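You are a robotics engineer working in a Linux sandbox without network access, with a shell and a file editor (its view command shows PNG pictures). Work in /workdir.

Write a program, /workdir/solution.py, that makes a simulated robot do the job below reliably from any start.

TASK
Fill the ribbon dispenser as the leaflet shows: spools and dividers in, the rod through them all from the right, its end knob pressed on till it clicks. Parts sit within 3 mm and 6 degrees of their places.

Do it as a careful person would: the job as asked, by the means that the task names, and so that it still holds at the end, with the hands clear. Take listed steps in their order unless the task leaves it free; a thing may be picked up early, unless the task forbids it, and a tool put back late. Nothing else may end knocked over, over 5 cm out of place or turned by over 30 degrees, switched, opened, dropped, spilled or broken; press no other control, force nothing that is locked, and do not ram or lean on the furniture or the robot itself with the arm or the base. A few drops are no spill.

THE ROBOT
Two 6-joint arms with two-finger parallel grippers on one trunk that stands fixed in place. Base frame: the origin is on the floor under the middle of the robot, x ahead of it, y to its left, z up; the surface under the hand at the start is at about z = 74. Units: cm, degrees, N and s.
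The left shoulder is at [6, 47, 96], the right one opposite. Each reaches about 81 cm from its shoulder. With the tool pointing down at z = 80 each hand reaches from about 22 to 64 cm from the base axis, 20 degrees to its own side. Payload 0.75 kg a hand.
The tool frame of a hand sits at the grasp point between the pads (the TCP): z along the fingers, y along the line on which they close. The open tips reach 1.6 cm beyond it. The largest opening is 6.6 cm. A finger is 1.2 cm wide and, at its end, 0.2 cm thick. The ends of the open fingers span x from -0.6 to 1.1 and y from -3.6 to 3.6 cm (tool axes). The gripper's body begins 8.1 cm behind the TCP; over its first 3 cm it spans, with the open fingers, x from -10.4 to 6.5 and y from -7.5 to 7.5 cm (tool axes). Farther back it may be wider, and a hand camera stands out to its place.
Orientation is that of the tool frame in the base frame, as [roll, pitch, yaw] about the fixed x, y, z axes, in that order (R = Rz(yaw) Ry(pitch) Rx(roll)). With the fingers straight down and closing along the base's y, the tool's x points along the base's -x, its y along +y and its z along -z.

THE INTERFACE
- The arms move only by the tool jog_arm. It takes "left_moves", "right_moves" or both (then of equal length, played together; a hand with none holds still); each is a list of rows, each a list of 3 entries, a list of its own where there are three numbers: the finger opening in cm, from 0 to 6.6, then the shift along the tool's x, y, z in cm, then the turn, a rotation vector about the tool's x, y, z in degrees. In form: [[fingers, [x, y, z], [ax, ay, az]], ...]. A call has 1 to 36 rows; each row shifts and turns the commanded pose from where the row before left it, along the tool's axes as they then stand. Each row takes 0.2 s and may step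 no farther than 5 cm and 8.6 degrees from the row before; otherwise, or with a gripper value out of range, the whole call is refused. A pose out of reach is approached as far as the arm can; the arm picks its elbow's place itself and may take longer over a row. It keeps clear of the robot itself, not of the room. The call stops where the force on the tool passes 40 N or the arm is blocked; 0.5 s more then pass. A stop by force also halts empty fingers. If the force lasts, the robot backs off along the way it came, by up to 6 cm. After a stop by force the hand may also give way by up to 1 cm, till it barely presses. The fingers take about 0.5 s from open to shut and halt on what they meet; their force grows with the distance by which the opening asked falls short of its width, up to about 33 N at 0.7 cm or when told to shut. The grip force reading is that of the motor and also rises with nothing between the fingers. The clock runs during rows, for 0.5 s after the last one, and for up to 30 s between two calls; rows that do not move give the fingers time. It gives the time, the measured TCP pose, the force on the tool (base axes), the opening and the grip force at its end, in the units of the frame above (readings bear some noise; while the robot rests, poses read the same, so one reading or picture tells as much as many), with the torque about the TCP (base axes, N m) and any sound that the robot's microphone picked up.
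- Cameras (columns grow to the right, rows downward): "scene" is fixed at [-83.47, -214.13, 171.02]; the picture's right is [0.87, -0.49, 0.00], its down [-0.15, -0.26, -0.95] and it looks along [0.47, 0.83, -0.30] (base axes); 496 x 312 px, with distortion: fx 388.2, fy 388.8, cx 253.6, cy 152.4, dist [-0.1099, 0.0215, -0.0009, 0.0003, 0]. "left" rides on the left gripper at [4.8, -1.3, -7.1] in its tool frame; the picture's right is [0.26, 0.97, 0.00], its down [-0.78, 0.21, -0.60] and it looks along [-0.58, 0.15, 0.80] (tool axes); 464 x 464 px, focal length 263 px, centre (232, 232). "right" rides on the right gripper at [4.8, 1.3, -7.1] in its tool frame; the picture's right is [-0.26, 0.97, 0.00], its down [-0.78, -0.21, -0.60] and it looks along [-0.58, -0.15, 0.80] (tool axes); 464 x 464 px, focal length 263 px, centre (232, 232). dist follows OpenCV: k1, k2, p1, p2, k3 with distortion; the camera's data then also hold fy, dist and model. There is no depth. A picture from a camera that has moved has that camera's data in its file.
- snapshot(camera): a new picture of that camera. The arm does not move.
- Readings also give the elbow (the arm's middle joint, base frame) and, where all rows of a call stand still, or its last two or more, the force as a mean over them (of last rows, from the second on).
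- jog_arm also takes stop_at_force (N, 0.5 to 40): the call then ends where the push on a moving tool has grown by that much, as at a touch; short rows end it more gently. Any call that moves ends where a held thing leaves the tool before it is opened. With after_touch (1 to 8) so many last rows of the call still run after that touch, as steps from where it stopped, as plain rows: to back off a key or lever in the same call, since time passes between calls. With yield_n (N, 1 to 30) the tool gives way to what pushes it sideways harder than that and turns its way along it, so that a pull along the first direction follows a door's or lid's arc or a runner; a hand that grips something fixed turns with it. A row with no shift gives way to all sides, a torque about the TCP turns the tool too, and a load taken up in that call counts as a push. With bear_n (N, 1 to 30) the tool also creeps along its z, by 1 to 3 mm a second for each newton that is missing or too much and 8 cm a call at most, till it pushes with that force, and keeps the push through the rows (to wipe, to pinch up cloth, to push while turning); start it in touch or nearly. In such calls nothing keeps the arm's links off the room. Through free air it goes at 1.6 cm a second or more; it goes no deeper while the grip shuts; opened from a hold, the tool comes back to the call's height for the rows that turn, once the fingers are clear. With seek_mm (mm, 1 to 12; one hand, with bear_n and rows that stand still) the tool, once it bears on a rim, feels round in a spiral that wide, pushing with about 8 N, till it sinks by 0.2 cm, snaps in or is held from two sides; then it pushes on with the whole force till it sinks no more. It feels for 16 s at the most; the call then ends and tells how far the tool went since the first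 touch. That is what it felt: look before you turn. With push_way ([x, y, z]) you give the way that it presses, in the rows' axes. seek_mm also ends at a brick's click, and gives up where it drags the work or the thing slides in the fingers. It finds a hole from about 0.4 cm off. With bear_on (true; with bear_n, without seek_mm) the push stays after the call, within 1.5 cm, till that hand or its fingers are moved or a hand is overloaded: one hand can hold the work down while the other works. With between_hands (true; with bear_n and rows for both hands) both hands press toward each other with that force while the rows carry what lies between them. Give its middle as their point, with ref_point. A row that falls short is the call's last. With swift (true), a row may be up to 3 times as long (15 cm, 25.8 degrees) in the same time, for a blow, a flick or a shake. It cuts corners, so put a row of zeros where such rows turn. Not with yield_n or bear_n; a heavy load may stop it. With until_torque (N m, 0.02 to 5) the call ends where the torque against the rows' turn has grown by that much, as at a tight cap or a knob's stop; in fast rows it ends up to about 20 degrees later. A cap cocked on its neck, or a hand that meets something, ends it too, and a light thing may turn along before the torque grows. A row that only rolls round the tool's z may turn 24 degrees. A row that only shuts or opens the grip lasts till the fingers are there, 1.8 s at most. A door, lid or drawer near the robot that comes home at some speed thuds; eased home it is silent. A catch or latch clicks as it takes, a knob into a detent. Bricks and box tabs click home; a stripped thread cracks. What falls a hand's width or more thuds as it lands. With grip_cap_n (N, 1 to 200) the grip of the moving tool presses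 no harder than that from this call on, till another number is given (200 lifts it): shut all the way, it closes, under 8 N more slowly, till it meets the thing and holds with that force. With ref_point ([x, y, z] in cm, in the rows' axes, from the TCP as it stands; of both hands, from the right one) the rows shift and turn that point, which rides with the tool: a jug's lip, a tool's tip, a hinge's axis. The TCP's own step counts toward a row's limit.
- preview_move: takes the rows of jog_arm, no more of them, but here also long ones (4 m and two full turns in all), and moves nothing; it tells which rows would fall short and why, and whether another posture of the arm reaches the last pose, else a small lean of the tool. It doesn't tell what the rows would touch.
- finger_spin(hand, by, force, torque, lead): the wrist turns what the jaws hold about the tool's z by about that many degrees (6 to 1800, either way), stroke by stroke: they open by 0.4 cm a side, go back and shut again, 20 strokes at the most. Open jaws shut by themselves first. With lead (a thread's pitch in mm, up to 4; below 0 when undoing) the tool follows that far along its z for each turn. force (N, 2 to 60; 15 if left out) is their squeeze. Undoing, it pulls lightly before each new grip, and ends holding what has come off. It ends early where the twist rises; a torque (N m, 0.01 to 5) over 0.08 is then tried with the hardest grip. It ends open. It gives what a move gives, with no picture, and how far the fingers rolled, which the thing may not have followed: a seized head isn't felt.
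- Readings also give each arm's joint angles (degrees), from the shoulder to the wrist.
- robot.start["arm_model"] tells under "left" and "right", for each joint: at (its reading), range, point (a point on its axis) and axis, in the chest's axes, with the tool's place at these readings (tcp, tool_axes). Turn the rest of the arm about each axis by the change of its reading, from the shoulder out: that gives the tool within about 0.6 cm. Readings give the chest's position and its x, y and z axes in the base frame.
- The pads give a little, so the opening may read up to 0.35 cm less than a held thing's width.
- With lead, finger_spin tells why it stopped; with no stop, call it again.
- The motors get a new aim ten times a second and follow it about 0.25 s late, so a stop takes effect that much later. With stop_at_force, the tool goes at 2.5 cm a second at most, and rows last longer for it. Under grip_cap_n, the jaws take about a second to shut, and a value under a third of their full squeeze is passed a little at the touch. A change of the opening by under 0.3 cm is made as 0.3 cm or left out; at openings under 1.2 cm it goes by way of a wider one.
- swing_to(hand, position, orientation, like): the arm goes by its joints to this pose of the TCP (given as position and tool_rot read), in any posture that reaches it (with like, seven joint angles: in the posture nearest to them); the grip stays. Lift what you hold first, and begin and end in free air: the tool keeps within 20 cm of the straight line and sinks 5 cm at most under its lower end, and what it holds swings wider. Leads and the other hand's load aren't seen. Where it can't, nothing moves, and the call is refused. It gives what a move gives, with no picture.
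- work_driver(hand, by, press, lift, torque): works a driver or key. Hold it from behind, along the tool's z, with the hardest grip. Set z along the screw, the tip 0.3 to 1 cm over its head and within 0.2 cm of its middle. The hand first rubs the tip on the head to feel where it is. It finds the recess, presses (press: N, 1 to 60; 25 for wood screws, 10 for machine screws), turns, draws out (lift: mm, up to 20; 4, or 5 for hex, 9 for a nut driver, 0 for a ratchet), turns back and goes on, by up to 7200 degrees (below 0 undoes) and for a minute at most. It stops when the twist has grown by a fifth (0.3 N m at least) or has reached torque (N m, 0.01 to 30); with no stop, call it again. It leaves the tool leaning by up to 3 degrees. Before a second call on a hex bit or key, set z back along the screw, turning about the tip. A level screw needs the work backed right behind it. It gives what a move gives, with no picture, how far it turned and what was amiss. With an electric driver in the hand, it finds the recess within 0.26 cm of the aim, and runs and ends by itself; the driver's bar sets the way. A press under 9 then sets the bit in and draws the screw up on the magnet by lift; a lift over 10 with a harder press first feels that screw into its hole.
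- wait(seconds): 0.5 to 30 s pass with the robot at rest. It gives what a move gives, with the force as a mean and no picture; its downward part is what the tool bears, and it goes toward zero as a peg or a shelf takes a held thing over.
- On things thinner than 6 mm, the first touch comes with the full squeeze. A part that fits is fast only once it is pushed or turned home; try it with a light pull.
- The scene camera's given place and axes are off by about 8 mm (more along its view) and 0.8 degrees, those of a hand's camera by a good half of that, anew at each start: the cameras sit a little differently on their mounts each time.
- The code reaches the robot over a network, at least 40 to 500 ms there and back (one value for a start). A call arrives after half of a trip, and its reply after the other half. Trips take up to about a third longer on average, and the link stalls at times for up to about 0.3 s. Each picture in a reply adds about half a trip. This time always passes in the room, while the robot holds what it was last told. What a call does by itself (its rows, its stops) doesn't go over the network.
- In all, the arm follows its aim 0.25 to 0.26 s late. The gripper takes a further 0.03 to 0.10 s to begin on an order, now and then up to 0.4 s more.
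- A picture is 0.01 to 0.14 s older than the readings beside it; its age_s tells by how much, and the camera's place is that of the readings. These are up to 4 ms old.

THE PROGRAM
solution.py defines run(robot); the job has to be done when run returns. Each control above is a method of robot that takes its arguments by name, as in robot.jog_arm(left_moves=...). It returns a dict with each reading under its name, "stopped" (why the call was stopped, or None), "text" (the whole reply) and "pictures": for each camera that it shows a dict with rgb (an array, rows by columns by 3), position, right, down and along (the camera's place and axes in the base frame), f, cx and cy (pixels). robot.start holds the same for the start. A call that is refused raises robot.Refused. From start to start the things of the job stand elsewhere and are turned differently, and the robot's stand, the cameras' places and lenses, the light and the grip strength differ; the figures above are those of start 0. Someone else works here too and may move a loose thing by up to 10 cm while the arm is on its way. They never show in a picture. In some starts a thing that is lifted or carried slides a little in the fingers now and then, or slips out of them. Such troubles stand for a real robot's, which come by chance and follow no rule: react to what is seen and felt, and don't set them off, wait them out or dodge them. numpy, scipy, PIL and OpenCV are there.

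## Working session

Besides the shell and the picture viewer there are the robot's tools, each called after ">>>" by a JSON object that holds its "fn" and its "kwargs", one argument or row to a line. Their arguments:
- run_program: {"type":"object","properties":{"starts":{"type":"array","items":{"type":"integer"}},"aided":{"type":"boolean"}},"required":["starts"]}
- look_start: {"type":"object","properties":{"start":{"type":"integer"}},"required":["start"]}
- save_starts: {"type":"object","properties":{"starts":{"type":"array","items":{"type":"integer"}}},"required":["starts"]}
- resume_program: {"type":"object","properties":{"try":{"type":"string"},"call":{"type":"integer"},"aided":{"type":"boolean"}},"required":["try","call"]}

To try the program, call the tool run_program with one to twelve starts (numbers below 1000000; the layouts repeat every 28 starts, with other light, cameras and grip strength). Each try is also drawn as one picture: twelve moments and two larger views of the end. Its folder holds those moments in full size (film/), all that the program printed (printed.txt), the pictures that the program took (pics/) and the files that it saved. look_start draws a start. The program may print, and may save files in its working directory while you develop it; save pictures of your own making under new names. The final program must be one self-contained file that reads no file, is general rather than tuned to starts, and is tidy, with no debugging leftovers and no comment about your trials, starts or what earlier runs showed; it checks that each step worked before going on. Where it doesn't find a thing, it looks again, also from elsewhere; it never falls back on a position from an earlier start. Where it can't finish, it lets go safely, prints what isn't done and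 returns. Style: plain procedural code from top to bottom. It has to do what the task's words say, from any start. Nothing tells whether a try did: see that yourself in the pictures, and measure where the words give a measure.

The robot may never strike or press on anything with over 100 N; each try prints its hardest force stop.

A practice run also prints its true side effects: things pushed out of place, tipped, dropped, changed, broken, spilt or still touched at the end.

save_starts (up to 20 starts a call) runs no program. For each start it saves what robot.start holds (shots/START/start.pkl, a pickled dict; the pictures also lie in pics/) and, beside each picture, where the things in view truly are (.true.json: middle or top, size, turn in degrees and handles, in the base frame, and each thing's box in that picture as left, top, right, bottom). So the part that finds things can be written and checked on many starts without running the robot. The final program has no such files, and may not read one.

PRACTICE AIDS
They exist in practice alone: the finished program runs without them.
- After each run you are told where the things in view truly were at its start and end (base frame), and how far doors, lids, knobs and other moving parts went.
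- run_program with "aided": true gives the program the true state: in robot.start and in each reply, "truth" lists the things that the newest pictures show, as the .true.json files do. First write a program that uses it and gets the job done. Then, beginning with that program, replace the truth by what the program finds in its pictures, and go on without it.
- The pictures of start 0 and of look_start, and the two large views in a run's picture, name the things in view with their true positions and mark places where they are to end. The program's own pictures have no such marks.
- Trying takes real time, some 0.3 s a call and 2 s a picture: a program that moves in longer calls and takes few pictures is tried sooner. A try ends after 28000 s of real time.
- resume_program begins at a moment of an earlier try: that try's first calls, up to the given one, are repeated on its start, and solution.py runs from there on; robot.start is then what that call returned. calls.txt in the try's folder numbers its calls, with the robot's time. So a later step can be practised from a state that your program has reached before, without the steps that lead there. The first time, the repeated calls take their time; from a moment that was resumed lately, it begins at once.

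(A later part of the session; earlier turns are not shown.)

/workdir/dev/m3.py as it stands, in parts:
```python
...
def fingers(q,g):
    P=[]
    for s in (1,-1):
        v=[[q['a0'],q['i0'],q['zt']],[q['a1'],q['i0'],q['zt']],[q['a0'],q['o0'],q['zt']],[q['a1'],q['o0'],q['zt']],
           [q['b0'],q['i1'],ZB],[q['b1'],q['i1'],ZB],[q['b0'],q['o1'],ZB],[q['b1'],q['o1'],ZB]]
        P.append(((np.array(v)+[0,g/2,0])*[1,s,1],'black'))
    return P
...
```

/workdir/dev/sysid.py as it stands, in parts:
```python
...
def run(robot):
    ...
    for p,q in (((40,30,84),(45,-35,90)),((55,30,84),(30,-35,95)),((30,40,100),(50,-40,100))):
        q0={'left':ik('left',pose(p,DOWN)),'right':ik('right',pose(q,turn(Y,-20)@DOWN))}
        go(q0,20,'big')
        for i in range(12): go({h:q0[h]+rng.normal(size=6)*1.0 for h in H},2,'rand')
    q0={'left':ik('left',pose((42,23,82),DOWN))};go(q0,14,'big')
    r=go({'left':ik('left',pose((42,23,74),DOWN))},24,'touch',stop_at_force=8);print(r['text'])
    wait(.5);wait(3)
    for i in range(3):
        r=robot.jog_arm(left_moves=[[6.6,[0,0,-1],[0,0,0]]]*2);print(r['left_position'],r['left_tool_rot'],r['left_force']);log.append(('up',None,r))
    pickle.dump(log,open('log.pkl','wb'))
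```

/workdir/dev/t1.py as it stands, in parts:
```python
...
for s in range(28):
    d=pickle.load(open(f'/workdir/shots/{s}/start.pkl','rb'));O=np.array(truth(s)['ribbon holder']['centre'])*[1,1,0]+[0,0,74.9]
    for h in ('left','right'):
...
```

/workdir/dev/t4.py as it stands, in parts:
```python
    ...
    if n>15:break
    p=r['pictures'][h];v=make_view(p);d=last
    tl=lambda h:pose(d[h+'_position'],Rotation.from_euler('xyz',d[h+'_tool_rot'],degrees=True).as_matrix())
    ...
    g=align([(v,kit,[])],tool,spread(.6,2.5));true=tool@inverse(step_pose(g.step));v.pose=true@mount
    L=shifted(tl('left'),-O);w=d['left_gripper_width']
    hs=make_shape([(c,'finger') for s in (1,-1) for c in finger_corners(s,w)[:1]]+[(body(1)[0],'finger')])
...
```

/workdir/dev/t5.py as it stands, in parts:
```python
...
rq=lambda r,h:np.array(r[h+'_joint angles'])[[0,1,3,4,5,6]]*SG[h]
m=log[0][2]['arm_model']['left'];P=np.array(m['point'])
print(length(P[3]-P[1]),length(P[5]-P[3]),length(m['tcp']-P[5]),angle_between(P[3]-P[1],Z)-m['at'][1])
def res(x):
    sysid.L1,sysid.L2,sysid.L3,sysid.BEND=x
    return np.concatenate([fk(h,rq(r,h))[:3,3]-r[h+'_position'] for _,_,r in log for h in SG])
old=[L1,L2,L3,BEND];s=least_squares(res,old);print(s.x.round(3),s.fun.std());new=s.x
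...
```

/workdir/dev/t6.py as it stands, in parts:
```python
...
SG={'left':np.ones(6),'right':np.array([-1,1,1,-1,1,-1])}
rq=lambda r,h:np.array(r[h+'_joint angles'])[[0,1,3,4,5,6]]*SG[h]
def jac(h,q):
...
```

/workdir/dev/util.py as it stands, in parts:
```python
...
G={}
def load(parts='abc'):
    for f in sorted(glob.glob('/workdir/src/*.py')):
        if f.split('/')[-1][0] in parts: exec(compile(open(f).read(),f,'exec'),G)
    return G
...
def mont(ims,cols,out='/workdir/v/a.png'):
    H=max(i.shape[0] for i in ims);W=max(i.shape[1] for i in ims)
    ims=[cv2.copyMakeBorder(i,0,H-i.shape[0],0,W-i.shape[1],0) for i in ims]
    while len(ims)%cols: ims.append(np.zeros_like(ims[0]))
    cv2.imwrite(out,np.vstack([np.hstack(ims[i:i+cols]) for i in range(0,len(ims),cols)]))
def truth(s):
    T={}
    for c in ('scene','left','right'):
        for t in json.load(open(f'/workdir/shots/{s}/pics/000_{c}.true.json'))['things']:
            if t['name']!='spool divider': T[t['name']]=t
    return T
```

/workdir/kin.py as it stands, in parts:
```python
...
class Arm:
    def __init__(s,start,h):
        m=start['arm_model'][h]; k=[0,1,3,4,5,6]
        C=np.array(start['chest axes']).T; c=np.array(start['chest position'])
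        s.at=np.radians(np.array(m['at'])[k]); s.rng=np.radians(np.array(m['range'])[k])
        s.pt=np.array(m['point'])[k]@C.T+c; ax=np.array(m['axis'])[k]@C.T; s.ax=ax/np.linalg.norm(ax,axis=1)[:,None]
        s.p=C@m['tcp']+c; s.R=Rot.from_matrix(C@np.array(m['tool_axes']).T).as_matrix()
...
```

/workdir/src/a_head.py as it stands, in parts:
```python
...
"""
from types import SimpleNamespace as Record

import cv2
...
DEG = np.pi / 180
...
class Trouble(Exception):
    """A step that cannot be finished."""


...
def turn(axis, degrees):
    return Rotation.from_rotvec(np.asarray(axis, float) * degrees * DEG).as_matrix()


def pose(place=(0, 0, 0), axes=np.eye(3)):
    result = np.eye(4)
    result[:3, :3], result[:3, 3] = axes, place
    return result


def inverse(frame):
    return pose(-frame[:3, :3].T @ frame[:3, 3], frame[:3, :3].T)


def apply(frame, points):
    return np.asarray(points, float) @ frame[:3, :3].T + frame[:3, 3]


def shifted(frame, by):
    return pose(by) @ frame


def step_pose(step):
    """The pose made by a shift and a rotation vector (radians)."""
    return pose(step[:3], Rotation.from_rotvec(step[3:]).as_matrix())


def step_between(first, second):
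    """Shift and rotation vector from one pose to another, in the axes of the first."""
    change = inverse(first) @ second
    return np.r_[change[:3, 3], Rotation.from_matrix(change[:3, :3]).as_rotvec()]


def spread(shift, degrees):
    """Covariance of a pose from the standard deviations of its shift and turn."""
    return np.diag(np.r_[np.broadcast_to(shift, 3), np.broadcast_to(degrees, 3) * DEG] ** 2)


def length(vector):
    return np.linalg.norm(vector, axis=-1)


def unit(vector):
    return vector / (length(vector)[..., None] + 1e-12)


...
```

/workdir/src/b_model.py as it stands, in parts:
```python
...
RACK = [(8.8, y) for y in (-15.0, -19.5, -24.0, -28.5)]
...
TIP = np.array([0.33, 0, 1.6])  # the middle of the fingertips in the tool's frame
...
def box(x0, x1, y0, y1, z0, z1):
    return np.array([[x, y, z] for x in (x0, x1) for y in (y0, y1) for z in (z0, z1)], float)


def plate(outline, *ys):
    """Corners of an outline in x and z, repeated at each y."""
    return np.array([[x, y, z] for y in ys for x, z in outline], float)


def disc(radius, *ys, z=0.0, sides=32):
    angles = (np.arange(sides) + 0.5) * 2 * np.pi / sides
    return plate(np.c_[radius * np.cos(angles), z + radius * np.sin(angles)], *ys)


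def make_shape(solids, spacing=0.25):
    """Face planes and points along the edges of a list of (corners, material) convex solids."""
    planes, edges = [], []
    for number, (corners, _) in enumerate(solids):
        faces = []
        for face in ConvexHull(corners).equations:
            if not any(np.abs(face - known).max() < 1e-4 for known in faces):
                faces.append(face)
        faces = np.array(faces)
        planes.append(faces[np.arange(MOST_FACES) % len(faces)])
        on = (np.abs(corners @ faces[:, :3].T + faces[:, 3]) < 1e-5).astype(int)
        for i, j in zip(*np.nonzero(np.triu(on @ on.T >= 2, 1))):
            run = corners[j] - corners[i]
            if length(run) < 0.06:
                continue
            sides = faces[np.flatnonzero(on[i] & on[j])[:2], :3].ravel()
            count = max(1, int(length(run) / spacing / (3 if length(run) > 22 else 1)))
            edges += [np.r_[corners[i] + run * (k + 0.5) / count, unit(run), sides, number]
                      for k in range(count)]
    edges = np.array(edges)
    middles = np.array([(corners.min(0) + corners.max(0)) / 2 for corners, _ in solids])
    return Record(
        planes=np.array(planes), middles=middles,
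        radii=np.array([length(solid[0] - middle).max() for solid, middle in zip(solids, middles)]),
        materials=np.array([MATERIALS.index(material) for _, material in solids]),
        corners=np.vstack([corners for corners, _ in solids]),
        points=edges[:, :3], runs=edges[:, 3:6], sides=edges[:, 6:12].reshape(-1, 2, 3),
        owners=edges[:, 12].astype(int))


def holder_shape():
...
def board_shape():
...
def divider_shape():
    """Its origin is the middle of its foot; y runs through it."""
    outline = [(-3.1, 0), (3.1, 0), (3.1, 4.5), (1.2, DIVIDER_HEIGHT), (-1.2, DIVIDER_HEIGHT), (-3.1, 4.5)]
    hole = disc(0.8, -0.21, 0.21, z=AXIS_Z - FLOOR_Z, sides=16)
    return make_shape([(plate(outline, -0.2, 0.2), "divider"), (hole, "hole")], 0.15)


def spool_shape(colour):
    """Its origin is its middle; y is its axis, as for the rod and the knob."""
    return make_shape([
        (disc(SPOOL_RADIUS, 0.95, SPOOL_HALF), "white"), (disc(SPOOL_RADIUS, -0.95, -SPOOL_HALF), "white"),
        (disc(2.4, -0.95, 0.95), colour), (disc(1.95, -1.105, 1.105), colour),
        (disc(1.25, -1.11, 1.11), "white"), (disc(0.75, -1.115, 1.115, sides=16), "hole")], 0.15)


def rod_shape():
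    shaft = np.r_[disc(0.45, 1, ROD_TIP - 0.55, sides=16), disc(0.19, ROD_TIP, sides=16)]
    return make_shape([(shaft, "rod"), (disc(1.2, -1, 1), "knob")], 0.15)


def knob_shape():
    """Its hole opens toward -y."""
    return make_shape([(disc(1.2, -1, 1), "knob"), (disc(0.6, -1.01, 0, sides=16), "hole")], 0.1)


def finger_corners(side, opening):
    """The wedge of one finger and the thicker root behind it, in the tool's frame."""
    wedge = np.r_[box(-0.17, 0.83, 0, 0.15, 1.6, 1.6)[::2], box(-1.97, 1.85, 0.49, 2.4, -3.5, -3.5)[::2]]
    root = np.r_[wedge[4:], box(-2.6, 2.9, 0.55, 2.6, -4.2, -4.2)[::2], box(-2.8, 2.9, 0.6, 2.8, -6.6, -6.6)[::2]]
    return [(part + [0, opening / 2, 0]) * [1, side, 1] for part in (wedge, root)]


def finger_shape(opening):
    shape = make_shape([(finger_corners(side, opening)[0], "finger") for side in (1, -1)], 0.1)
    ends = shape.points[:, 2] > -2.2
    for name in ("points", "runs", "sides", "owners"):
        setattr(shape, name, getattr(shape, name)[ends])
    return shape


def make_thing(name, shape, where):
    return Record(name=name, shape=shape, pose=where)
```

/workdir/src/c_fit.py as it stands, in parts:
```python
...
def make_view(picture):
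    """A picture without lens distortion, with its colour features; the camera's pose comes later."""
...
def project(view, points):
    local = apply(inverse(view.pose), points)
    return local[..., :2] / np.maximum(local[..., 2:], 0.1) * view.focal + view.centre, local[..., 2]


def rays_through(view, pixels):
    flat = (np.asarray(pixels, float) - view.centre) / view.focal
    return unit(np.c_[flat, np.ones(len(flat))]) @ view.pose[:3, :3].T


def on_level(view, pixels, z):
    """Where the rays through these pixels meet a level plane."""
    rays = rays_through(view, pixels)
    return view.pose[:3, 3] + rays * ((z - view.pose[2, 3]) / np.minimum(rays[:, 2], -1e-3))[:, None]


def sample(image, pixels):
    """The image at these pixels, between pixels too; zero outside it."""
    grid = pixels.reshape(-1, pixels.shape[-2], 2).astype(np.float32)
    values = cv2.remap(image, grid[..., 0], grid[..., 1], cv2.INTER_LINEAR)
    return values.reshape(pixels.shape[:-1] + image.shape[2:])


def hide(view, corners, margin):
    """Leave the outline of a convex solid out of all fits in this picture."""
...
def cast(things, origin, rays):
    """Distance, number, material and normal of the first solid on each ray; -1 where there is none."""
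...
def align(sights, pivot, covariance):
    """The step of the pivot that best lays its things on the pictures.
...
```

```bash
cd /workdir/dev
python3 - <<'EOF'
from util import *
globals().update(load())
log=pickle.load(open('/workdir/runs/008_start3/log.pkl','rb'))
r=log[1][2];print(r['stopped'],r['left_position'],r['left_tool_rot'],r['right_position']);print(r['text'][r['text'].index('chest axes'):])
d=pickle.load(open('/workdir/shots/0/start.pkl','rb'));print({k:v for k,v in d['pictures']['left'].items() if k!='rgb'})
# top-down maps to find the walls
ims=[]
for s in (0,2,5,9,13,20,24,27):
    d=pickle.load(open(f'/workdir/shots/{s}/start.pkl','rb'));p=d['pictures']['left'];v=make_view(p)
    v.pose=pose(p['position'],Rotation.from_matrix(np.c_[p['right'],p['down'],p['along']]).as_matrix())
    xs,ys=np.meshgrid(np.arange(110,20,-.25),np.arange(95,-10,-.25),indexing='ij')
    px,dep=project(v,np.dstack([xs,ys,xs*0+74]));im=sample(v.rgb,px)[...,::-1].astype(np.uint8).copy()
    for x in range(30,110,10): cv2.putText(im,str(x),(0,(110-x)*4+4),0,.4,(0,255,255))
    for y in range(0,95,10): cv2.putText(im,str(y),((95-y)*4-6,355),0,.4,(0,255,255));cv2.line(im,((95-y)*4,0),((95-y)*4,345),(0,90,90))
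    ims.append(im)
mont(ims,4)
EOF
```

```text
None [45.81, 12.29, 96.79] [-179.9, 47.5, -176.3] [35.06, -0.29, 96.37]
chest axes: [[1.0, 0.0, 0.0], [0.0, 1.0, 0.0], [0.0, 0.0, 1.0]]
{'position': array([ 34.8 ,  36.51, 111.95]), 'right': array([-0.2563,  0.9665,  0.0075]), 'down': array([0.7877, 0.2043, 0.5812]), 'along': array([ 0.5602,  0.155 , -0.8137]), 'f': 263.1, 'cx': 232.0, 'cy': 232.0, 'age_s': 0.033}
```

View /workdir/v/a.png

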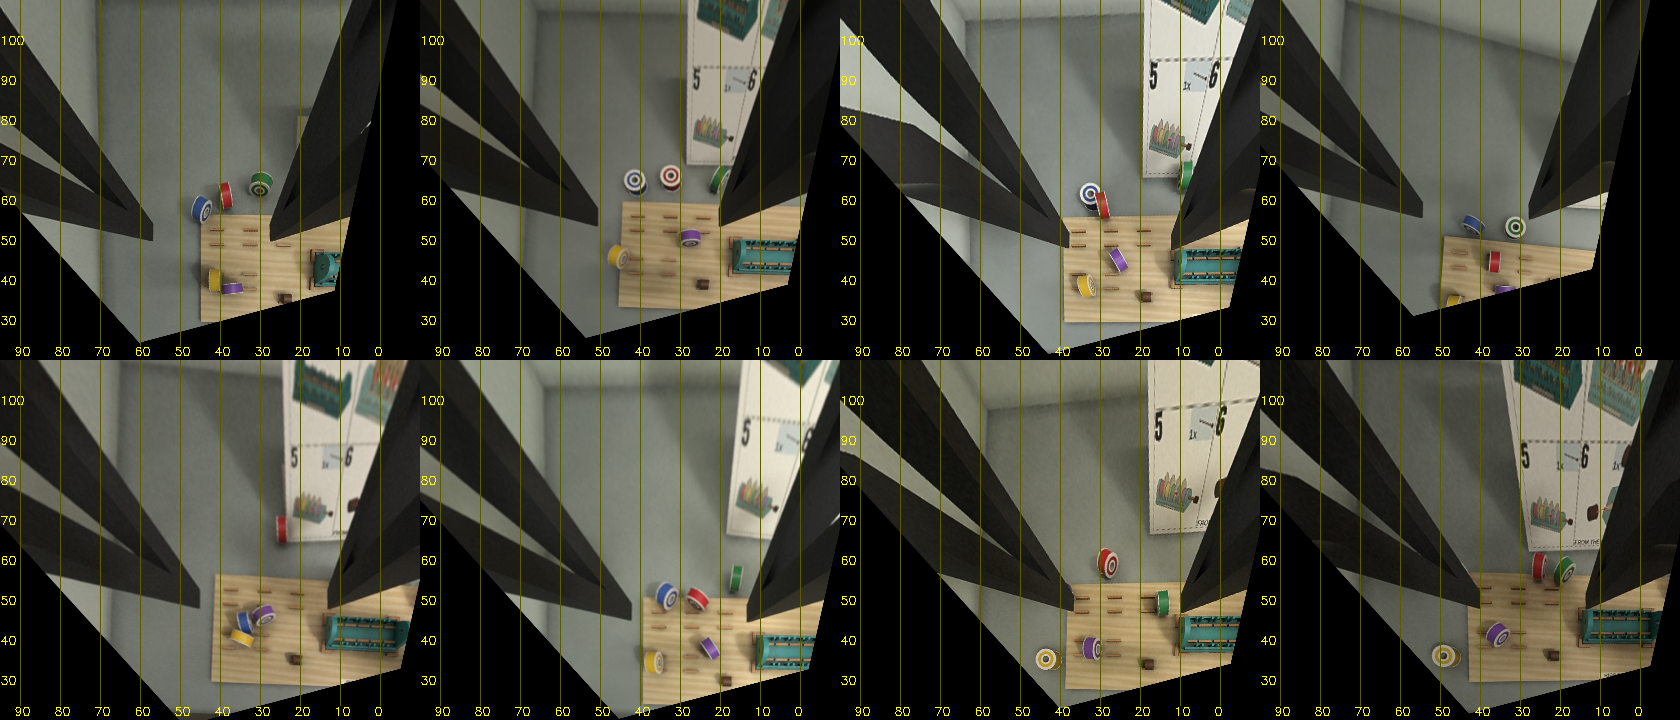

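```bash
cd /workdir
python3 - <<'EOF'
s=open('src/a_head.py').read()
s=s.replace('''from types import SimpleNamespace as Record
''','''from functools import lru_cache
from itertools import product
from types import SimpleNamespace as Record
''')
s=s.replace('''    return Rotation.from_rotvec(np.asarray(axis, float) * degrees * DEG).as_matrix()
''','''    return cv2.Rodrigues(np.asarray(axis, float) * (degrees * DEG))[0]
''')
s=s.replace('''def spread(''','''def blend(first, second, part):
    """The pose that lies this part of the straight way from one pose to another."""
    return first @ step_pose(part * step_between(first, second))


def spread(''')
open('src/a_head.py','w').write(s)
s=open('src/b_model.py').read()
s=s.replace('''        planes=np.array(planes), middles=middles,
''','''        planes=np.array(planes), middles=middles,
        halves=np.array([np.ptp(corners, axis=0) / 2 for corners, _ in solids]),
''')
s=s.replace('''def finger_shape(opening):''','''def hand_corners(arm, opening):
    """Fingers, rail, both cameras and wrist, in the tool's frame."""
    housing = [(-2.6, -11.4), (-8.8, -8.9), (-10.6, -11.6), (-6.5, -14.2), (-2.6, -13.2)]
    return [*finger_corners(1, opening), *finger_corners(-1, opening), box(-2.6, 2.6, -7.5, 7.5, -11, -7.4),
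            box(2.6, 6.3, -1.1, 1.1, -9, -6.3) - 1.3 * arm * Y, plate(housing, -2.4, 2.4),
            box(-3.5, 3.5, -3.5, 3.5, -23.5, -11)]


@lru_cache(maxsize=None)
def hand_shape(arm, opening):
    return make_shape([(corners, "finger") for corners in hand_corners(arm, opening)], 0.4)


def leaflet_shape():
    """Its origin is the middle of the page's lower edge."""
    return make_shape([(plate([(0, 0), (13.5, 26.5), (19.3, 0)], -21, 21), "white")])


def finger_shape(opening):''')
s=s.replace("hand_corners(arm,","hand_corners(sign,").replace("1.3 * arm * Y","1.3 * sign * Y").replace("hand_shape(arm,","hand_shape(sign,")
s=s.rstrip()+'''


def gap(first, second, most=3.0):
    """The free distance between two things, or a little less; below zero where they overlap."""
    for one, other in ((first, second), (second, first)):
        shape, into = other.shape, inverse(other.pose) @ one.pose
        apart = length(np.maximum(np.abs(apply(into, one.shape.middles)[:, None] - shape.middles) - shape.halves, 0))
        close = apart < one.shape.radii[:, None] + most
        if not close.any():
            break
        points, solids = apply(into, one.shape.points[close.any(1)[one.shape.owners]]), np.flatnonzero(close.any(0))
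        outside = (np.abs(points[:, None] - shape.middles[solids]) - shape.halves[solids]).max(2)
        point, solid = np.nonzero(outside < most)
        planes = shape.planes[solids[solid]]
        heights = np.einsum("nfk,nk->nf", planes[..., :3], points[point]) + planes[..., 3]
        most = heights.max(1).min(initial=most)
    return most
'''
open('src/b_model.py','w').write(s)
EOF
cat > src/d_arm.py <<'EOF'
# ---------------------------------------------------------------- moving the arms

UPPER_ARM, FOREARM, HAND, ELBOW_BEND = 30.6, 30.0, 19.98, 11.22
JOINTS_FROM = np.array([-150, -80, 27, -125, 15, -165])
JOINTS_TO = np.array([150, 66, 160, 125, 118, 165])
FRICTION = np.array([0.3, 0.6, 0.42, 0.15, 0.1, 0.2])   # degrees by which moving joints trail
WIDE_OPEN = 6.6


def make_arm(robot, side):
    """An arm. Its joints count like those of the left one; base and offsets turn readings into true poses."""
    start = robot.start
    arm = Record(
        side=side, sign=1 if side == "left" else -1,
        shoulder=np.add(start["arm_model"][side]["point"][1], start["chest position"]),
        base=pose(), offsets=np.zeros(6), doubt=np.zeros((12, 12)), opening=WIDE_OPEN, held=None, hold=None,
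        lag=np.c_[np.zeros(6), FRICTION], lag_doubt=np.tile(np.diag([0.5, 0.1]) ** 2, (6, 1, 1)))
    take_reading(arm, start)
    arm.command = forward(arm, arm.joints)
    arm.mount = arm.told_mount = inverse(arm.command) @ camera_pose(start["pictures"][side])
    return arm


def camera_pose(picture):
    axes = np.c_[picture["right"], picture["down"], picture["along"]]
    return pose(picture["position"], Rotation.from_matrix(axes).as_matrix())


def links(arm, joints):
    """The poses of forearm (at the elbow) and tool in the robot's frame."""
    plane = turn(Z, -joints[0])
    elbow = arm.shoulder + UPPER_ARM * (plane @ turn(Y, joints[1] + ELBOW_BEND))[:, 2]
    forearm = plane @ turn(Y, joints[1] + joints[2]) @ turn(Z, -joints[3])
    axes = forearm @ turn(Y, joints[4]) @ turn(Z, -joints[5])
    return pose(elbow, forearm), pose(elbow + FOREARM * forearm[:, 2] + HAND * axes[:, 2], axes)


def forward(arm, joints):
    return links(arm, joints)[1]


def backward(arm, tool):
    """The joints, elbow up, for a pose in the robot's frame; the arm is straight if that is too far."""
    wrist = tool[:3, 3] - HAND * tool[:3, 2] - arm.shoulder
    far = length(wrist)
    swing, lean = -np.arctan2(wrist[1], wrist[0]) / DEG, np.arctan2(length(wrist[:2]), wrist[2]) / DEG
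    bend = (UPPER_ARM ** 2 - FOREARM ** 2) * np.array([1, -1])
    upper, fore = np.arccos(np.clip((far ** 2 + bend) / (2 * far * np.array([UPPER_ARM, FOREARM])), -1, 1)) / DEG
    axes = (turn(Z, -swing) @ turn(Y, lean + fore)).T @ tool[:3, :3]
    wrist_joints = (-np.arctan2(axes[1, 2], axes[0, 2]), np.arccos(np.clip(axes[2, 2], -1, 1)),
                    -np.arctan2(axes[2, 1], -axes[2, 0]))
    return np.r_[swing, lean - upper - ELBOW_BEND, upper + fore + ELBOW_BEND, np.array(wrist_joints) / DEG]


def slopes_of(arm, joints):
    """The tool's step for one degree of each joint."""
    tool = forward(arm, joints)
    return np.array([step_between(tool, forward(arm, joints + 0.01 * one)) / 0.01 for one in np.eye(6)]).T


def tool_pose(arm, joints=None):
    """The true pose of the tool in the board's frame."""
    return arm.base @ forward(arm, (arm.joints if joints is None else joints) + arm.offsets)


def joints_for(arm, tool):
    return backward(arm, inverse(arm.base) @ tool) - arm.offsets


def reserve(joints):
    """By how many degrees these joints stay inside the ranges where the arm works well."""
    return min((joints - JOINTS_FROM).min(), (JOINTS_TO - joints).min())


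def take_reading(arm, reply):
    """Joints that agree with both the joint readings and the finer reading of the tool."""
    side = arm.side
    joints = np.delete(reply[side + "_joint angles"], 2) * [arm.sign, 1, 1, arm.sign, 1, arm.sign]
    axes = Rotation.from_euler("xyz", reply[side + "_tool_rot"], degrees=True).as_matrix()
    weights = np.repeat([5, 1 / DEG], 3)
    slopes = slopes_of(arm, joints) * weights[:, None]
    miss = step_between(forward(arm, joints), pose(reply[side + "_position"], axes)) * weights
    arm.joints = joints + np.linalg.solve(slopes.T @ slopes + np.eye(6), slopes.T @ miss)
    arm.width, arm.force = reply[side + "_gripper_width"], np.array(reply[side + "_force"])
    carry_along(arm)


def carry_along(arm):
    if arm.held is not None:
        arm.held.pose = tool_pose(arm) @ arm.hold


def send(job, aims, **options):
    """Play rows of commanded joints, given by side; returns the reply."""
    rows = {}
    for side, joints in aims.items():
        arm, rows[side + "_moves"] = job.arms[side], []
        for aim in joints:
            command = arm.command if aim is None else forward(arm, aim)
            step = step_between(arm.command, command).round(9)
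            rows[side + "_moves"].append([arm.opening, step[:3].tolist(), (step[3:] / DEG).tolist()])
            arm.command = command
    reply = job.robot.jog_arm(**rows, **options)
    for arm in job.arms.values():
        take_reading(arm, reply)
    return reply


def learn_lag(arm, miss, way, moved):
    """Kalman step for the sag and the friction of each joint."""
    arm.lag_doubt[:, 0, 0] += 0.03 ** 2 + (0.012 * moved) ** 2
    slopes = np.c_[np.ones(6), -way]
    shared = np.einsum("jab,jb->ja", arm.lag_doubt, slopes)
    gain = shared / ((shared * slopes).sum(1) + (0.15 / np.maximum(np.abs(way), 0.1)) ** 2)[:, None]
    arm.lag += gain * miss[:, None]
    arm.lag[:, 1] = arm.lag[:, 1].clip(0.03, 1.5)
    arm.lag_doubt -= gain[:, :, None] * shared[:, None]


def follow(job, arm, path, rests=0, touching=False, **options):
    """Follow rows of joints, leading each joint by its friction; returns why it stopped, or None."""
    for first in range(0, len(path), 33):
        rows, start = np.array(path[first:first + 33]), tool_pose(arm)[:3, 3]
        padded = np.r_[[arm.joints] * 3, rows, rows[-1:]]
        ways = ((padded[4:] - padded[:-4]) / 0.15).clip(-1, 1)
        aims = rows - arm.lag[:, 0] + arm.lag[:, 1] * ways
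        aimed = backward(arm, arm.command)
        lead_in = joint_path(arm, aimed, aims[0], ease=False)[:-1][:2]
        stopped = send(job, {arm.side: [*lead_in, *aims] + [None] * rests}, **options)["stopped"]
        miss = arm.joints - rows[-1]
        if stopped or np.abs(miss).max() > 4 and not touching:
            line = [a + (b - a) * part for a, b in zip([aimed, *aims], aims) for part in np.linspace(0, 1, 9)]
            places = np.array([forward(arm, aim)[:3, 3] for aim in line])
            nearest = line[length(places - forward(arm, arm.joints)[:3, 3]).argmin()]
            arm.command = forward(arm, nearest if stopped else arm.joints - arm.lag[:, 0])
            arm.lag_doubt[:, 0, 0] += 0.3 ** 2
            return stopped or "the arm fell short"
        if not touching:
            learn_lag(arm, miss, ways[-1], length(tool_pose(arm)[:3, 3] - start))
    return None


def eased(count):
    """Parts of a way of so many full rows, with a gentle start and end."""
    speeds = np.minimum(np.minimum(np.arange(1, count + 4), np.arange(count + 3, 0, -1) ** 1.4 * 0.6), 3)
    return np.cumsum(speeds) / speeds.sum()


def joint_path(arm, start, end, ease=True):
    """Rows on the straight way between two sets of joints."""
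    tools = [forward(arm, start + (end - start) * part) for part in np.linspace(0, 1, 7)]
    steps = np.array([step_between(*pair) for pair in zip(tools, tools[1:])])
    rows = 6 * max(length(steps[:, :3]).max() / 3.4, length(steps[:, 3:]).max() / DEG / 6)
    count = max(1, int(np.ceil(rows)))
    parts = eased(count) if ease else np.arange(1, count + 1) / count
    return [start + (end - start) * part for part in parts]


def line_path(arm, start, goal, pace):
    """Rows on the straight way of the tool, at about this many cm a row."""
    step = step_between(start, goal)
    rows = max(length(step[:3]) / pace, length(step[3:]) / DEG / 4)
    parts = eased(int(np.ceil(rows))) if rows > 2 else (0.6, 1)
    path = [joints_for(arm, blend(start, goal, part)) for part in parts]
    if min(map(reserve, path)) < -7:
        raise Trouble(f"the {arm.side} arm cannot reach that far")
    return path


def slide(job, arm, goal, pace=1.0, **options):
    """Move the tool straight to a pose; returns why it stopped, or None."""
    return follow(job, arm, line_path(arm, tool_pose(arm), goal, pace), **options)


def miss_at(arm, goal, point):
    """How far a point of the tool is from where it is at the goal, and the tool's turn from there."""
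    tool = tool_pose(arm)
    return apply(tool, point) - apply(goal, point), length(step_between(goal, tool)[3:]) / DEG


def settle(job, arm, goal, within=0.12, point=TIP, tries=6):
    """Correct the tool till a point of it is so near its place along each axis; tells if it got there."""
    for attempt in range(tries + 1):
        shift, angle = miss_at(arm, goal, point)
        if (np.abs(shift) < within).all() and angle < 0.8:
            return True
        if attempt == tries or slide(job, arm, goal, 0.5):
            return False


def set_fingers(job, arm, opening):
    arm.opening = opening
    send(job, {arm.side: [None, None]})


# ---------------------------------------------------------------- keeping clear

@lru_cache(maxsize=None)
def forearm_shape():
    return make_shape([(box(-4, 4, -4, 4, -4, FOREARM), "finger")], 0.6)


def arm_things(arm, joints, opening):
    forearm, tool = links(arm, joints + arm.offsets)
    return [make_thing("hand", hand_shape(arm.sign, round(opening, 1)), arm.base @ tool),
            make_thing("forearm", forearm_shape(), arm.base @ forearm)]


def other_arm(job, arm):
    return job.arms["right" if arm.side == "left" else "left"]


def obstacles(job, arm, but=()):
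    """All that this arm must keep clear of, except the named things."""
    other = other_arm(job, arm)
    things = [thing for thing in job.things.values() if thing is not arm.held and thing.name not in but]
    return things + job.room + arm_things(other, other.joints, other.width)


def clearance(moving, things, least=-9.0, most=3.0):
    """The least gap between moving things and others; the search ends once it is under least."""
    for first, second in product(moving, things):
        most = gap(first, second, most)
        if most < least:
            break
    return most


def load_at(arm, joints):
    """The arm and what it holds."""
    moving = arm_things(arm, joints, arm.width)
    return moving + ([make_thing("load", arm.held.shape, moving[0].pose @ arm.hold)] if arm.held else [])


def is_free(arm, path, things, margin):
    """Whether a path keeps the margin, or at least what its ends have."""
    ends = [clearance(load_at(arm, joints), things, most=margin) for joints in (path[0], path[-1])]
    places = np.array([forward(arm, joints)[:3, 3] for joints in path])
    needs = np.minimum(ends[0] + 0.25 * length(places - places[0]), ends[1] + 0.25 * length(places - places[-1]))
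    return all(clearance(load_at(arm, joints), things, need, margin) >= need
               for joints, need in zip(path, np.minimum(needs, margin) - 0.1))


def raised(arm, joints, height):
    """Joints that hold the tool so much higher, nearer the shoulder where the reach is short."""
    tool = tool_pose(arm, joints)
    inward = unit((apply(arm.base, arm.shoulder) - tool[:3, 3]) * [1, 1, 0])
    choices = [joints_for(arm, shifted(tool, height * (Z + part * inward))) for part in (0, 0.3, 0.7, -0.3)]
    return next((choice for choice in choices if reserve(choice) > -3), joints)


def route(job, arm, end):
    """Rows to these joints that keep clear of everything, or None."""
    things, start = obstacles(job, arm), arm.joints
    rest = np.array([0, -5, 100, 0, 80, 0.0])
    detours = [[]] + [[raised(arm, start, up), raised(arm, end, down)]
                      for up, down in ((0, 5), (5, 0), (5, 5), (10, 10), (17, 17))]
    detours += [[raised(arm, start, up), rest, raised(arm, end, up)] for up in (6, 14)]
    for margin, detour in product((1.8, 0.9), detours):
        stops = [start, *detour, end]
        legs = [leg for leg in zip(stops, stops[1:]) if leg[0] is not leg[1] and np.ptp(leg, axis=0).max() > 0.01]
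        path = [start] + [joints for leg in legs for joints in joint_path(arm, *leg)]
        if is_free(arm, path, things, margin):
            return path[1:]
    return None


def travel(job, arm, goal):
    """Take the tool through free air to a pose; it ends early where the hand loses its load."""
    end = joints_for(arm, goal)
    if reserve(end) < -3:
        raise Trouble(f"the {arm.side} arm cannot reach that far")
    for _ in range(3):
        path = route(job, arm, end)
        if path is None:
            raise Trouble(f"the {arm.side} arm has no free way")
        stopped = follow(job, arm, path, rests=1)
        check_hold(arm)
        if not stopped:
            return
    raise Trouble(f"the {arm.side} arm was stopped: {stopped}")


def check_hold(arm):
    """Raise Dropped if the fingers have closed on nothing."""
    if arm.held is not None and arm.width < 0.3 * arm.held_width:
        thing, arm.held = arm.held, None
        thing.lost = True
        raise Dropped(f"the {thing.name} slipped out of the {arm.side} hand")
EOF
python3 - <<'EOF'
s=open('/workdir/src/a_head.py').read()
s=s.replace('''    """A step that cannot be finished."""
''','''    """A step that has not worked."""


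class Dropped(Trouble):
    """A thing has left the fingers."""
''')
open('/workdir/src/a_head.py','w').write(s)
EOF
cat > dev/t7.py <<'EOF'
from util import *
globals().update(load())
# colour statistics of the materials, relative to the board, over the start pictures
holder=make_thing('holder',holder_shape(),pose());board=make_thing('board',board_shape(),pose())
dv=divider_shape();divs=[make_thing('d',dv,pose((x,y,0))) for x,y in RACK]
rod=make_thing('rod',rod_shape(),pose((-9.1,-31,2.0)));knob=make_thing('knob',knob_shape(),pose((-7,15.5,1.36)))
kit=[holder,board,*divs,rod,knob];fing=make_thing('f',finger_shape(6.6),pose());out=[]
for s in range(28):
    d=pickle.load(open(f'/workdir/shots/{s}/start.pkl','rb'));O=np.array(truth(s)['ribbon holder']['centre'])*[1,1,0]+[0,0,74.9]
    for h in ('left','right'):
        p=d['pictures'][h];v=make_view(p)
        tool=pose(d[h+'_position'],Rotation.from_euler('xyz',d[h+'_tool_rot'],degrees=True).as_matrix())
        v.pose=inverse(tool)@camera_pose(p)
        f=align([(v,[fing],[])],v.pose,spread(.4,.4));mount=v.pose@inverse(step_pose(f.step));v.pose=mount
        tool=shifted(tool,-O);v.pose=tool@mount
        for side in (1,-1):
            for c in finger_corners(side,6.6): hide(v,apply(tool,c),3)
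        g=align([(v,kit,[])],tool,spread(.5,2.5));true=tool@inverse(step_pose(g.step))
        out.append((s,h,mount,true,g.share))
pickle.dump(out,open('cams.pkl','wb'))
EOF
cd dev && python3 t7.py && cat >> util.py <<'EOF'
def start_view(s,h='left'):
    d=pickle.load(open(f'/workdir/shots/{s}/start.pkl','rb'));v=G['make_view'](d['pictures'][h])
    _,_,mount,true,share=[o for o in pickle.load(open('/workdir/dev/cams.pkl','rb')) if o[0]==s and o[1]==h][0]
    v.pose=true@mount
    for side in (1,-1):
        for c in G['finger_corners'](side,6.6): G['hide'](v,G['apply'](true,c),3)
    return v,np.array(truth(s)['ribbon holder']['centre'])*[1,1,0]+[0,0,74.9]
EOF
cat > t8.py <<'EOF'
from util import *
globals().update(load())
np.set_printoptions(suppress=True,linewidth=200,precision=2)
ims=[]
for s in (0,2,3,5,9,13,18,22):
    v,O=start_view(s);T=truth(s)
    for n,t in T.items():
        if 'satin' in n:
            c=np.array(t['centre'])-O;px=project(v,c)[0];im=cv2.getRectSubPix(v.rgb,(56,56),tuple(px))
            im=cv2.resize(im[::-1,::-1,::-1].astype(np.uint8),None,fx=3,fy=3,interpolation=cv2.INTER_CUBIC)
            cv2.putText(im,f"{s} {t['yaw']:.0f} {t['tilt']}",(2,12),0,.45,(0,255,255));ims.append(im)
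mont(ims,10)
EOF
python3 t8.py
```

```text
Traceback (most recent call last):
  File "/workdir/dev/t7.py", line 13, in <module>
    v.pose=inverse(tool)@camera_pose(p)
                         ^^^^^^^^^^^
NameError: name 'camera_pose' is not defined
Traceback (most recent call last):
  File "/workdir/dev/t8.py", line 6, in <module>
    v,O=start_view(s);T=truth(s)
        ^^^^^^^^^^
NameError: name 'start_view' is not defined
```

View /workdir/v/a.png

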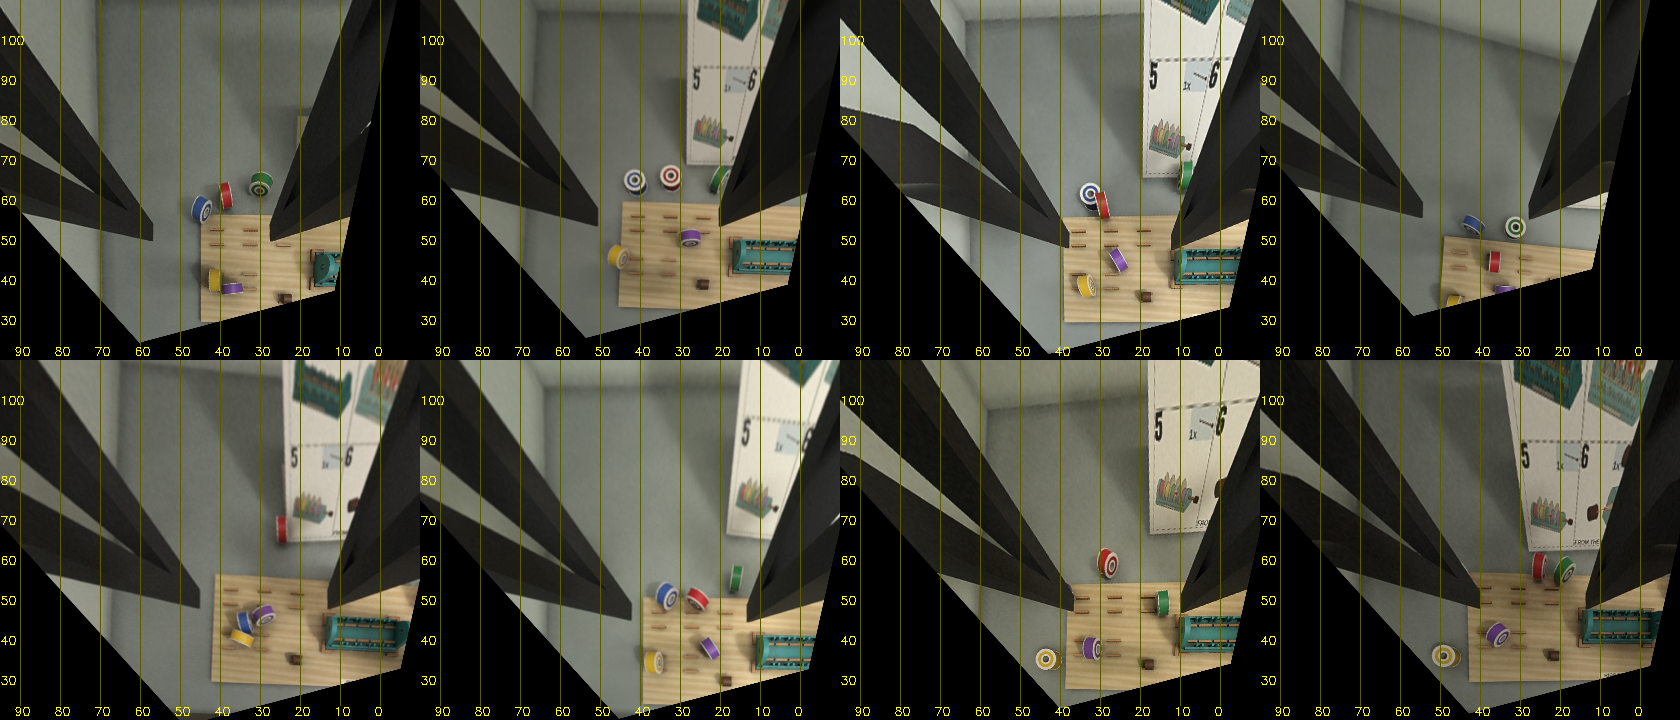

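```bash
cd /workdir/dev && sed -i "s/def load(parts='abc')/def load(parts='abcdefghij')/" util.py && python3 t7.py && cat >> util.py <<'EOF'
def start_view(s,h='left'):
    d=pickle.load(open(f'/workdir/shots/{s}/start.pkl','rb'));v=G['make_view'](d['pictures'][h])
    _,_,mount,true,share=[o for o in pickle.load(open('/workdir/dev/cams.pkl','rb')) if o[0]==s and o[1]==h][0]
    v.pose=true@mount
    for side in (1,-1):
        for c in G['finger_corners'](side,6.6): G['hide'](v,G['apply'](true,c),3)
    return v,np.array(truth(s)['ribbon holder']['centre'])*[1,1,0]+[0,0,74.9]
EOF
cat > t8.py <<'EOF'
from util import *
globals().update(load())
np.set_printoptions(suppress=True,linewidth=200,precision=2)
# fit spools from truth, then radial colour profile of the faces and colours of all materials
shp={c:spool_shape(c) for c in BAYS};prof={};cols={}
for s in range(28):
    v,O=start_view(s);T=truth(s);things=[]
    for n,t in T.items():
        if 'satin' in n:
            c=n.split()[0];flat=abs(t['foot_top_z'][1]-t['foot_top_z'][0])<3
            R=turn(X,90) if flat else turn(Z,t['yaw']+90)
            things.append(make_thing(c,shp[c],pose(np.array(t['centre'])-O,R)))
    kit=[make_thing('holder',holder_shape(),pose()),make_thing('board',board_shape(),pose()),make_thing('k',knob_shape(),pose((-7,15.5,1.36)))] if s==0 else kit
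    for t in things:
        f=align([(v,[t],[o for o in things if o is not t])],t.pose,spread(.15,3));t.pose=t.pose@step_pose(f.step)
        e=apply(inverse(t.pose),v.pose[:3,3])
        if abs(e[1])/length(e)>.7 and f.share>.4:
            rr=np.arange(0,2.8,.1);P=np.array([disc(r,np.sign(e[1])*1.1) for r in rr]);px=project(v,apply(t.pose,P))[0]
            if (sample(v.free,px)>0).all(): prof.setdefault(t.name,[]).append(np.median(sample(v.features,px),1))
    px=np.dstack(np.meshgrid(np.arange(2,462,2.),np.arange(2,462,2.))).reshape(-1,2)
    d,so,m,n=cast(things+kit,v.pose[:3,3],rays_through(v,px));F=v.features[px[:,1].astype(int),px[:,0].astype(int)];ok=v.free[px[:,1].astype(int),px[:,0].astype(int)]>0
    ref=np.median(F[ok&(m==MATERIALS.index('board'))],0);G0=on_level(v,px,TABLE_Z)
    m=np.where((m<0)&(G0[:,1]>38)&(G0[:,1]<52)&(G0[:,0]<30),MATERIALS.index('table'),m)
    cols.setdefault('ref',[]).append(ref)
    for i,name in enumerate(MATERIALS):
        if (ok&(m==i)).sum()>15: cols.setdefault(name,[]).append(np.median(F[ok&(m==i)],0)-ref)
for k,a in cols.items(): a=np.array(a);print(k,len(a),np.median(a,0),a.std(0))
for k,a in prof.items(): print(k,len(a));print(np.mean(a,0).T)
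EOF
python3 t8.py
```

```text
ref 28 [ 5.03  0.14 -0.29] [0.13 0.03 0.03]
teal 26 [-0.55 -0.56  0.21] [0.13 0.03 0.03]
brown 28 [-0.32  0.1  -0.05] [0.06 0.01 0.02]
board 28 [0. 0. 0.] [0. 0. 0.]
knob 22 [-0.82  0.17 -0.03] [0.05 0.01 0.01]
table 28 [-0.22 -0.15  0.2 ] [0.03 0.   0.01]
white 28 [-0.05 -0.05  0.16] [0.09 0.02 0.03]
hole 28 [-0.73 -0.09  0.16] [0.26 0.09 0.02]
red 28 [-0.57  0.78  0.22] [0.07 0.16 0.03]
yellow 28 [-0.14  0.06 -0.73] [0.05 0.01 0.14]
green 23 [-0.68 -0.57 -0.15] [0.08 0.09 0.05]
blue 23 [-0.5  -0.32  0.63] [0.07 0.08 0.1 ]
purple 28 [-0.33  0.24  0.8 ] [0.06 0.03 0.05]
red 2
[[ 4.32  4.32  4.32  4.34  4.4   4.55  4.73  4.95  5.13  5.26  5.29  5.24  5.11  4.93  4.74  4.62  4.63  4.77  4.97  5.14  5.26  5.32  5.34  5.32  5.24  5.12  4.95  4.83]
 [ 0.07  0.07  0.07  0.07  0.08  0.08  0.07  0.07  0.08  0.09  0.13  0.19  0.28  0.41  0.55  0.66  0.64  0.51  0.36  0.24  0.16  0.11  0.09  0.07  0.06  0.06  0.06  0.06]
 [-0.11 -0.11 -0.11 -0.12 -0.13 -0.12 -0.12 -0.11 -0.1  -0.09 -0.09 -0.09 -0.09 -0.1  -0.11 -0.12 -0.12 -0.11 -0.1  -0.09 -0.09 -0.09 -0.09 -0.09 -0.09 -0.1  -0.1  -0.11]]
blue 6
[[ 4.43  4.43  4.43  4.43  4.46  4.53  4.7   4.92  5.14  5.3   5.34  5.28  5.13  4.92  4.74  4.63  4.64  4.75  4.94  5.14  5.29  5.37  5.38  5.36  5.28  5.14  4.93  4.78]
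 [ 0.07  0.07  0.07  0.07  0.08  0.08  0.07  0.06  0.05  0.04  0.03  0.02 -0.   -0.03 -0.07 -0.09 -0.09 -0.06 -0.02  0.01  0.03  0.04  0.04  0.05  0.04  0.04  0.04  0.03]
 [-0.1  -0.1  -0.11 -0.12 -0.13 -0.13 -0.12 -0.11 -0.08 -0.06 -0.03  0.    0.06  0.14  0.22  0.27  0.26  0.2   0.11  0.04 -0.02 -0.05 -0.07 -0.08 -0.08 -0.09 -0.1  -0.1 ]]
green 1
[[ 3.8   3.84  3.9   3.96  4.01  4.    4.16  4.55  4.95  5.18  5.23  5.17  4.96  4.59  4.36  4.29  4.29  4.33  4.57  4.9   5.15  5.22  5.22  5.22  5.19  5.05  4.83  4.69]
 [ 0.02  0.02  0.02  0.02  0.02  0.03  0.04  0.04  0.03  0.03  0.01 -0.02 -0.09 -0.26 -0.45 -0.55 -0.55 -0.44 -0.25 -0.1  -0.02  0.01  0.03  0.03  0.02  0.02  0.   -0.01]
 [-0.13 -0.12 -0.11 -0.11 -0.11 -0.12 -0.13 -0.11 -0.09 -0.08 -0.09 -0.11 -0.17 -0.29 -0.39 -0.44 -0.44 -0.4  -0.29 -0.18 -0.12 -0.1  -0.09 -0.09 -0.08 -0.09 -0.09 -0.09]]
yellow 3
[[ 4.49  4.48  4.47  4.47  4.45  4.42  4.38  4.54  4.99  5.2   5.23  5.19  5.08  4.94  4.88  4.86  4.86  4.88  4.94  5.08  5.19  5.22  5.23  5.23  5.21  5.03  4.74  4.6 ]
 [ 0.03  0.03  0.03  0.03  0.03  0.03  0.04  0.04  0.03  0.04  0.05  0.07  0.11  0.15  0.18  0.19  0.19  0.19  0.16  0.11  0.07  0.05  0.04  0.03  0.03  0.03  0.02  0.01]
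 [-0.11 -0.11 -0.11 -0.11 -0.12 -0.13 -0.14 -0.14 -0.11 -0.11 -0.13 -0.2  -0.38 -0.66 -0.93 -1.07 -1.07 -0.92 -0.66 -0.37 -0.2  -0.14 -0.11 -0.11 -0.1  -0.12 -0.14 -0.14]]
```

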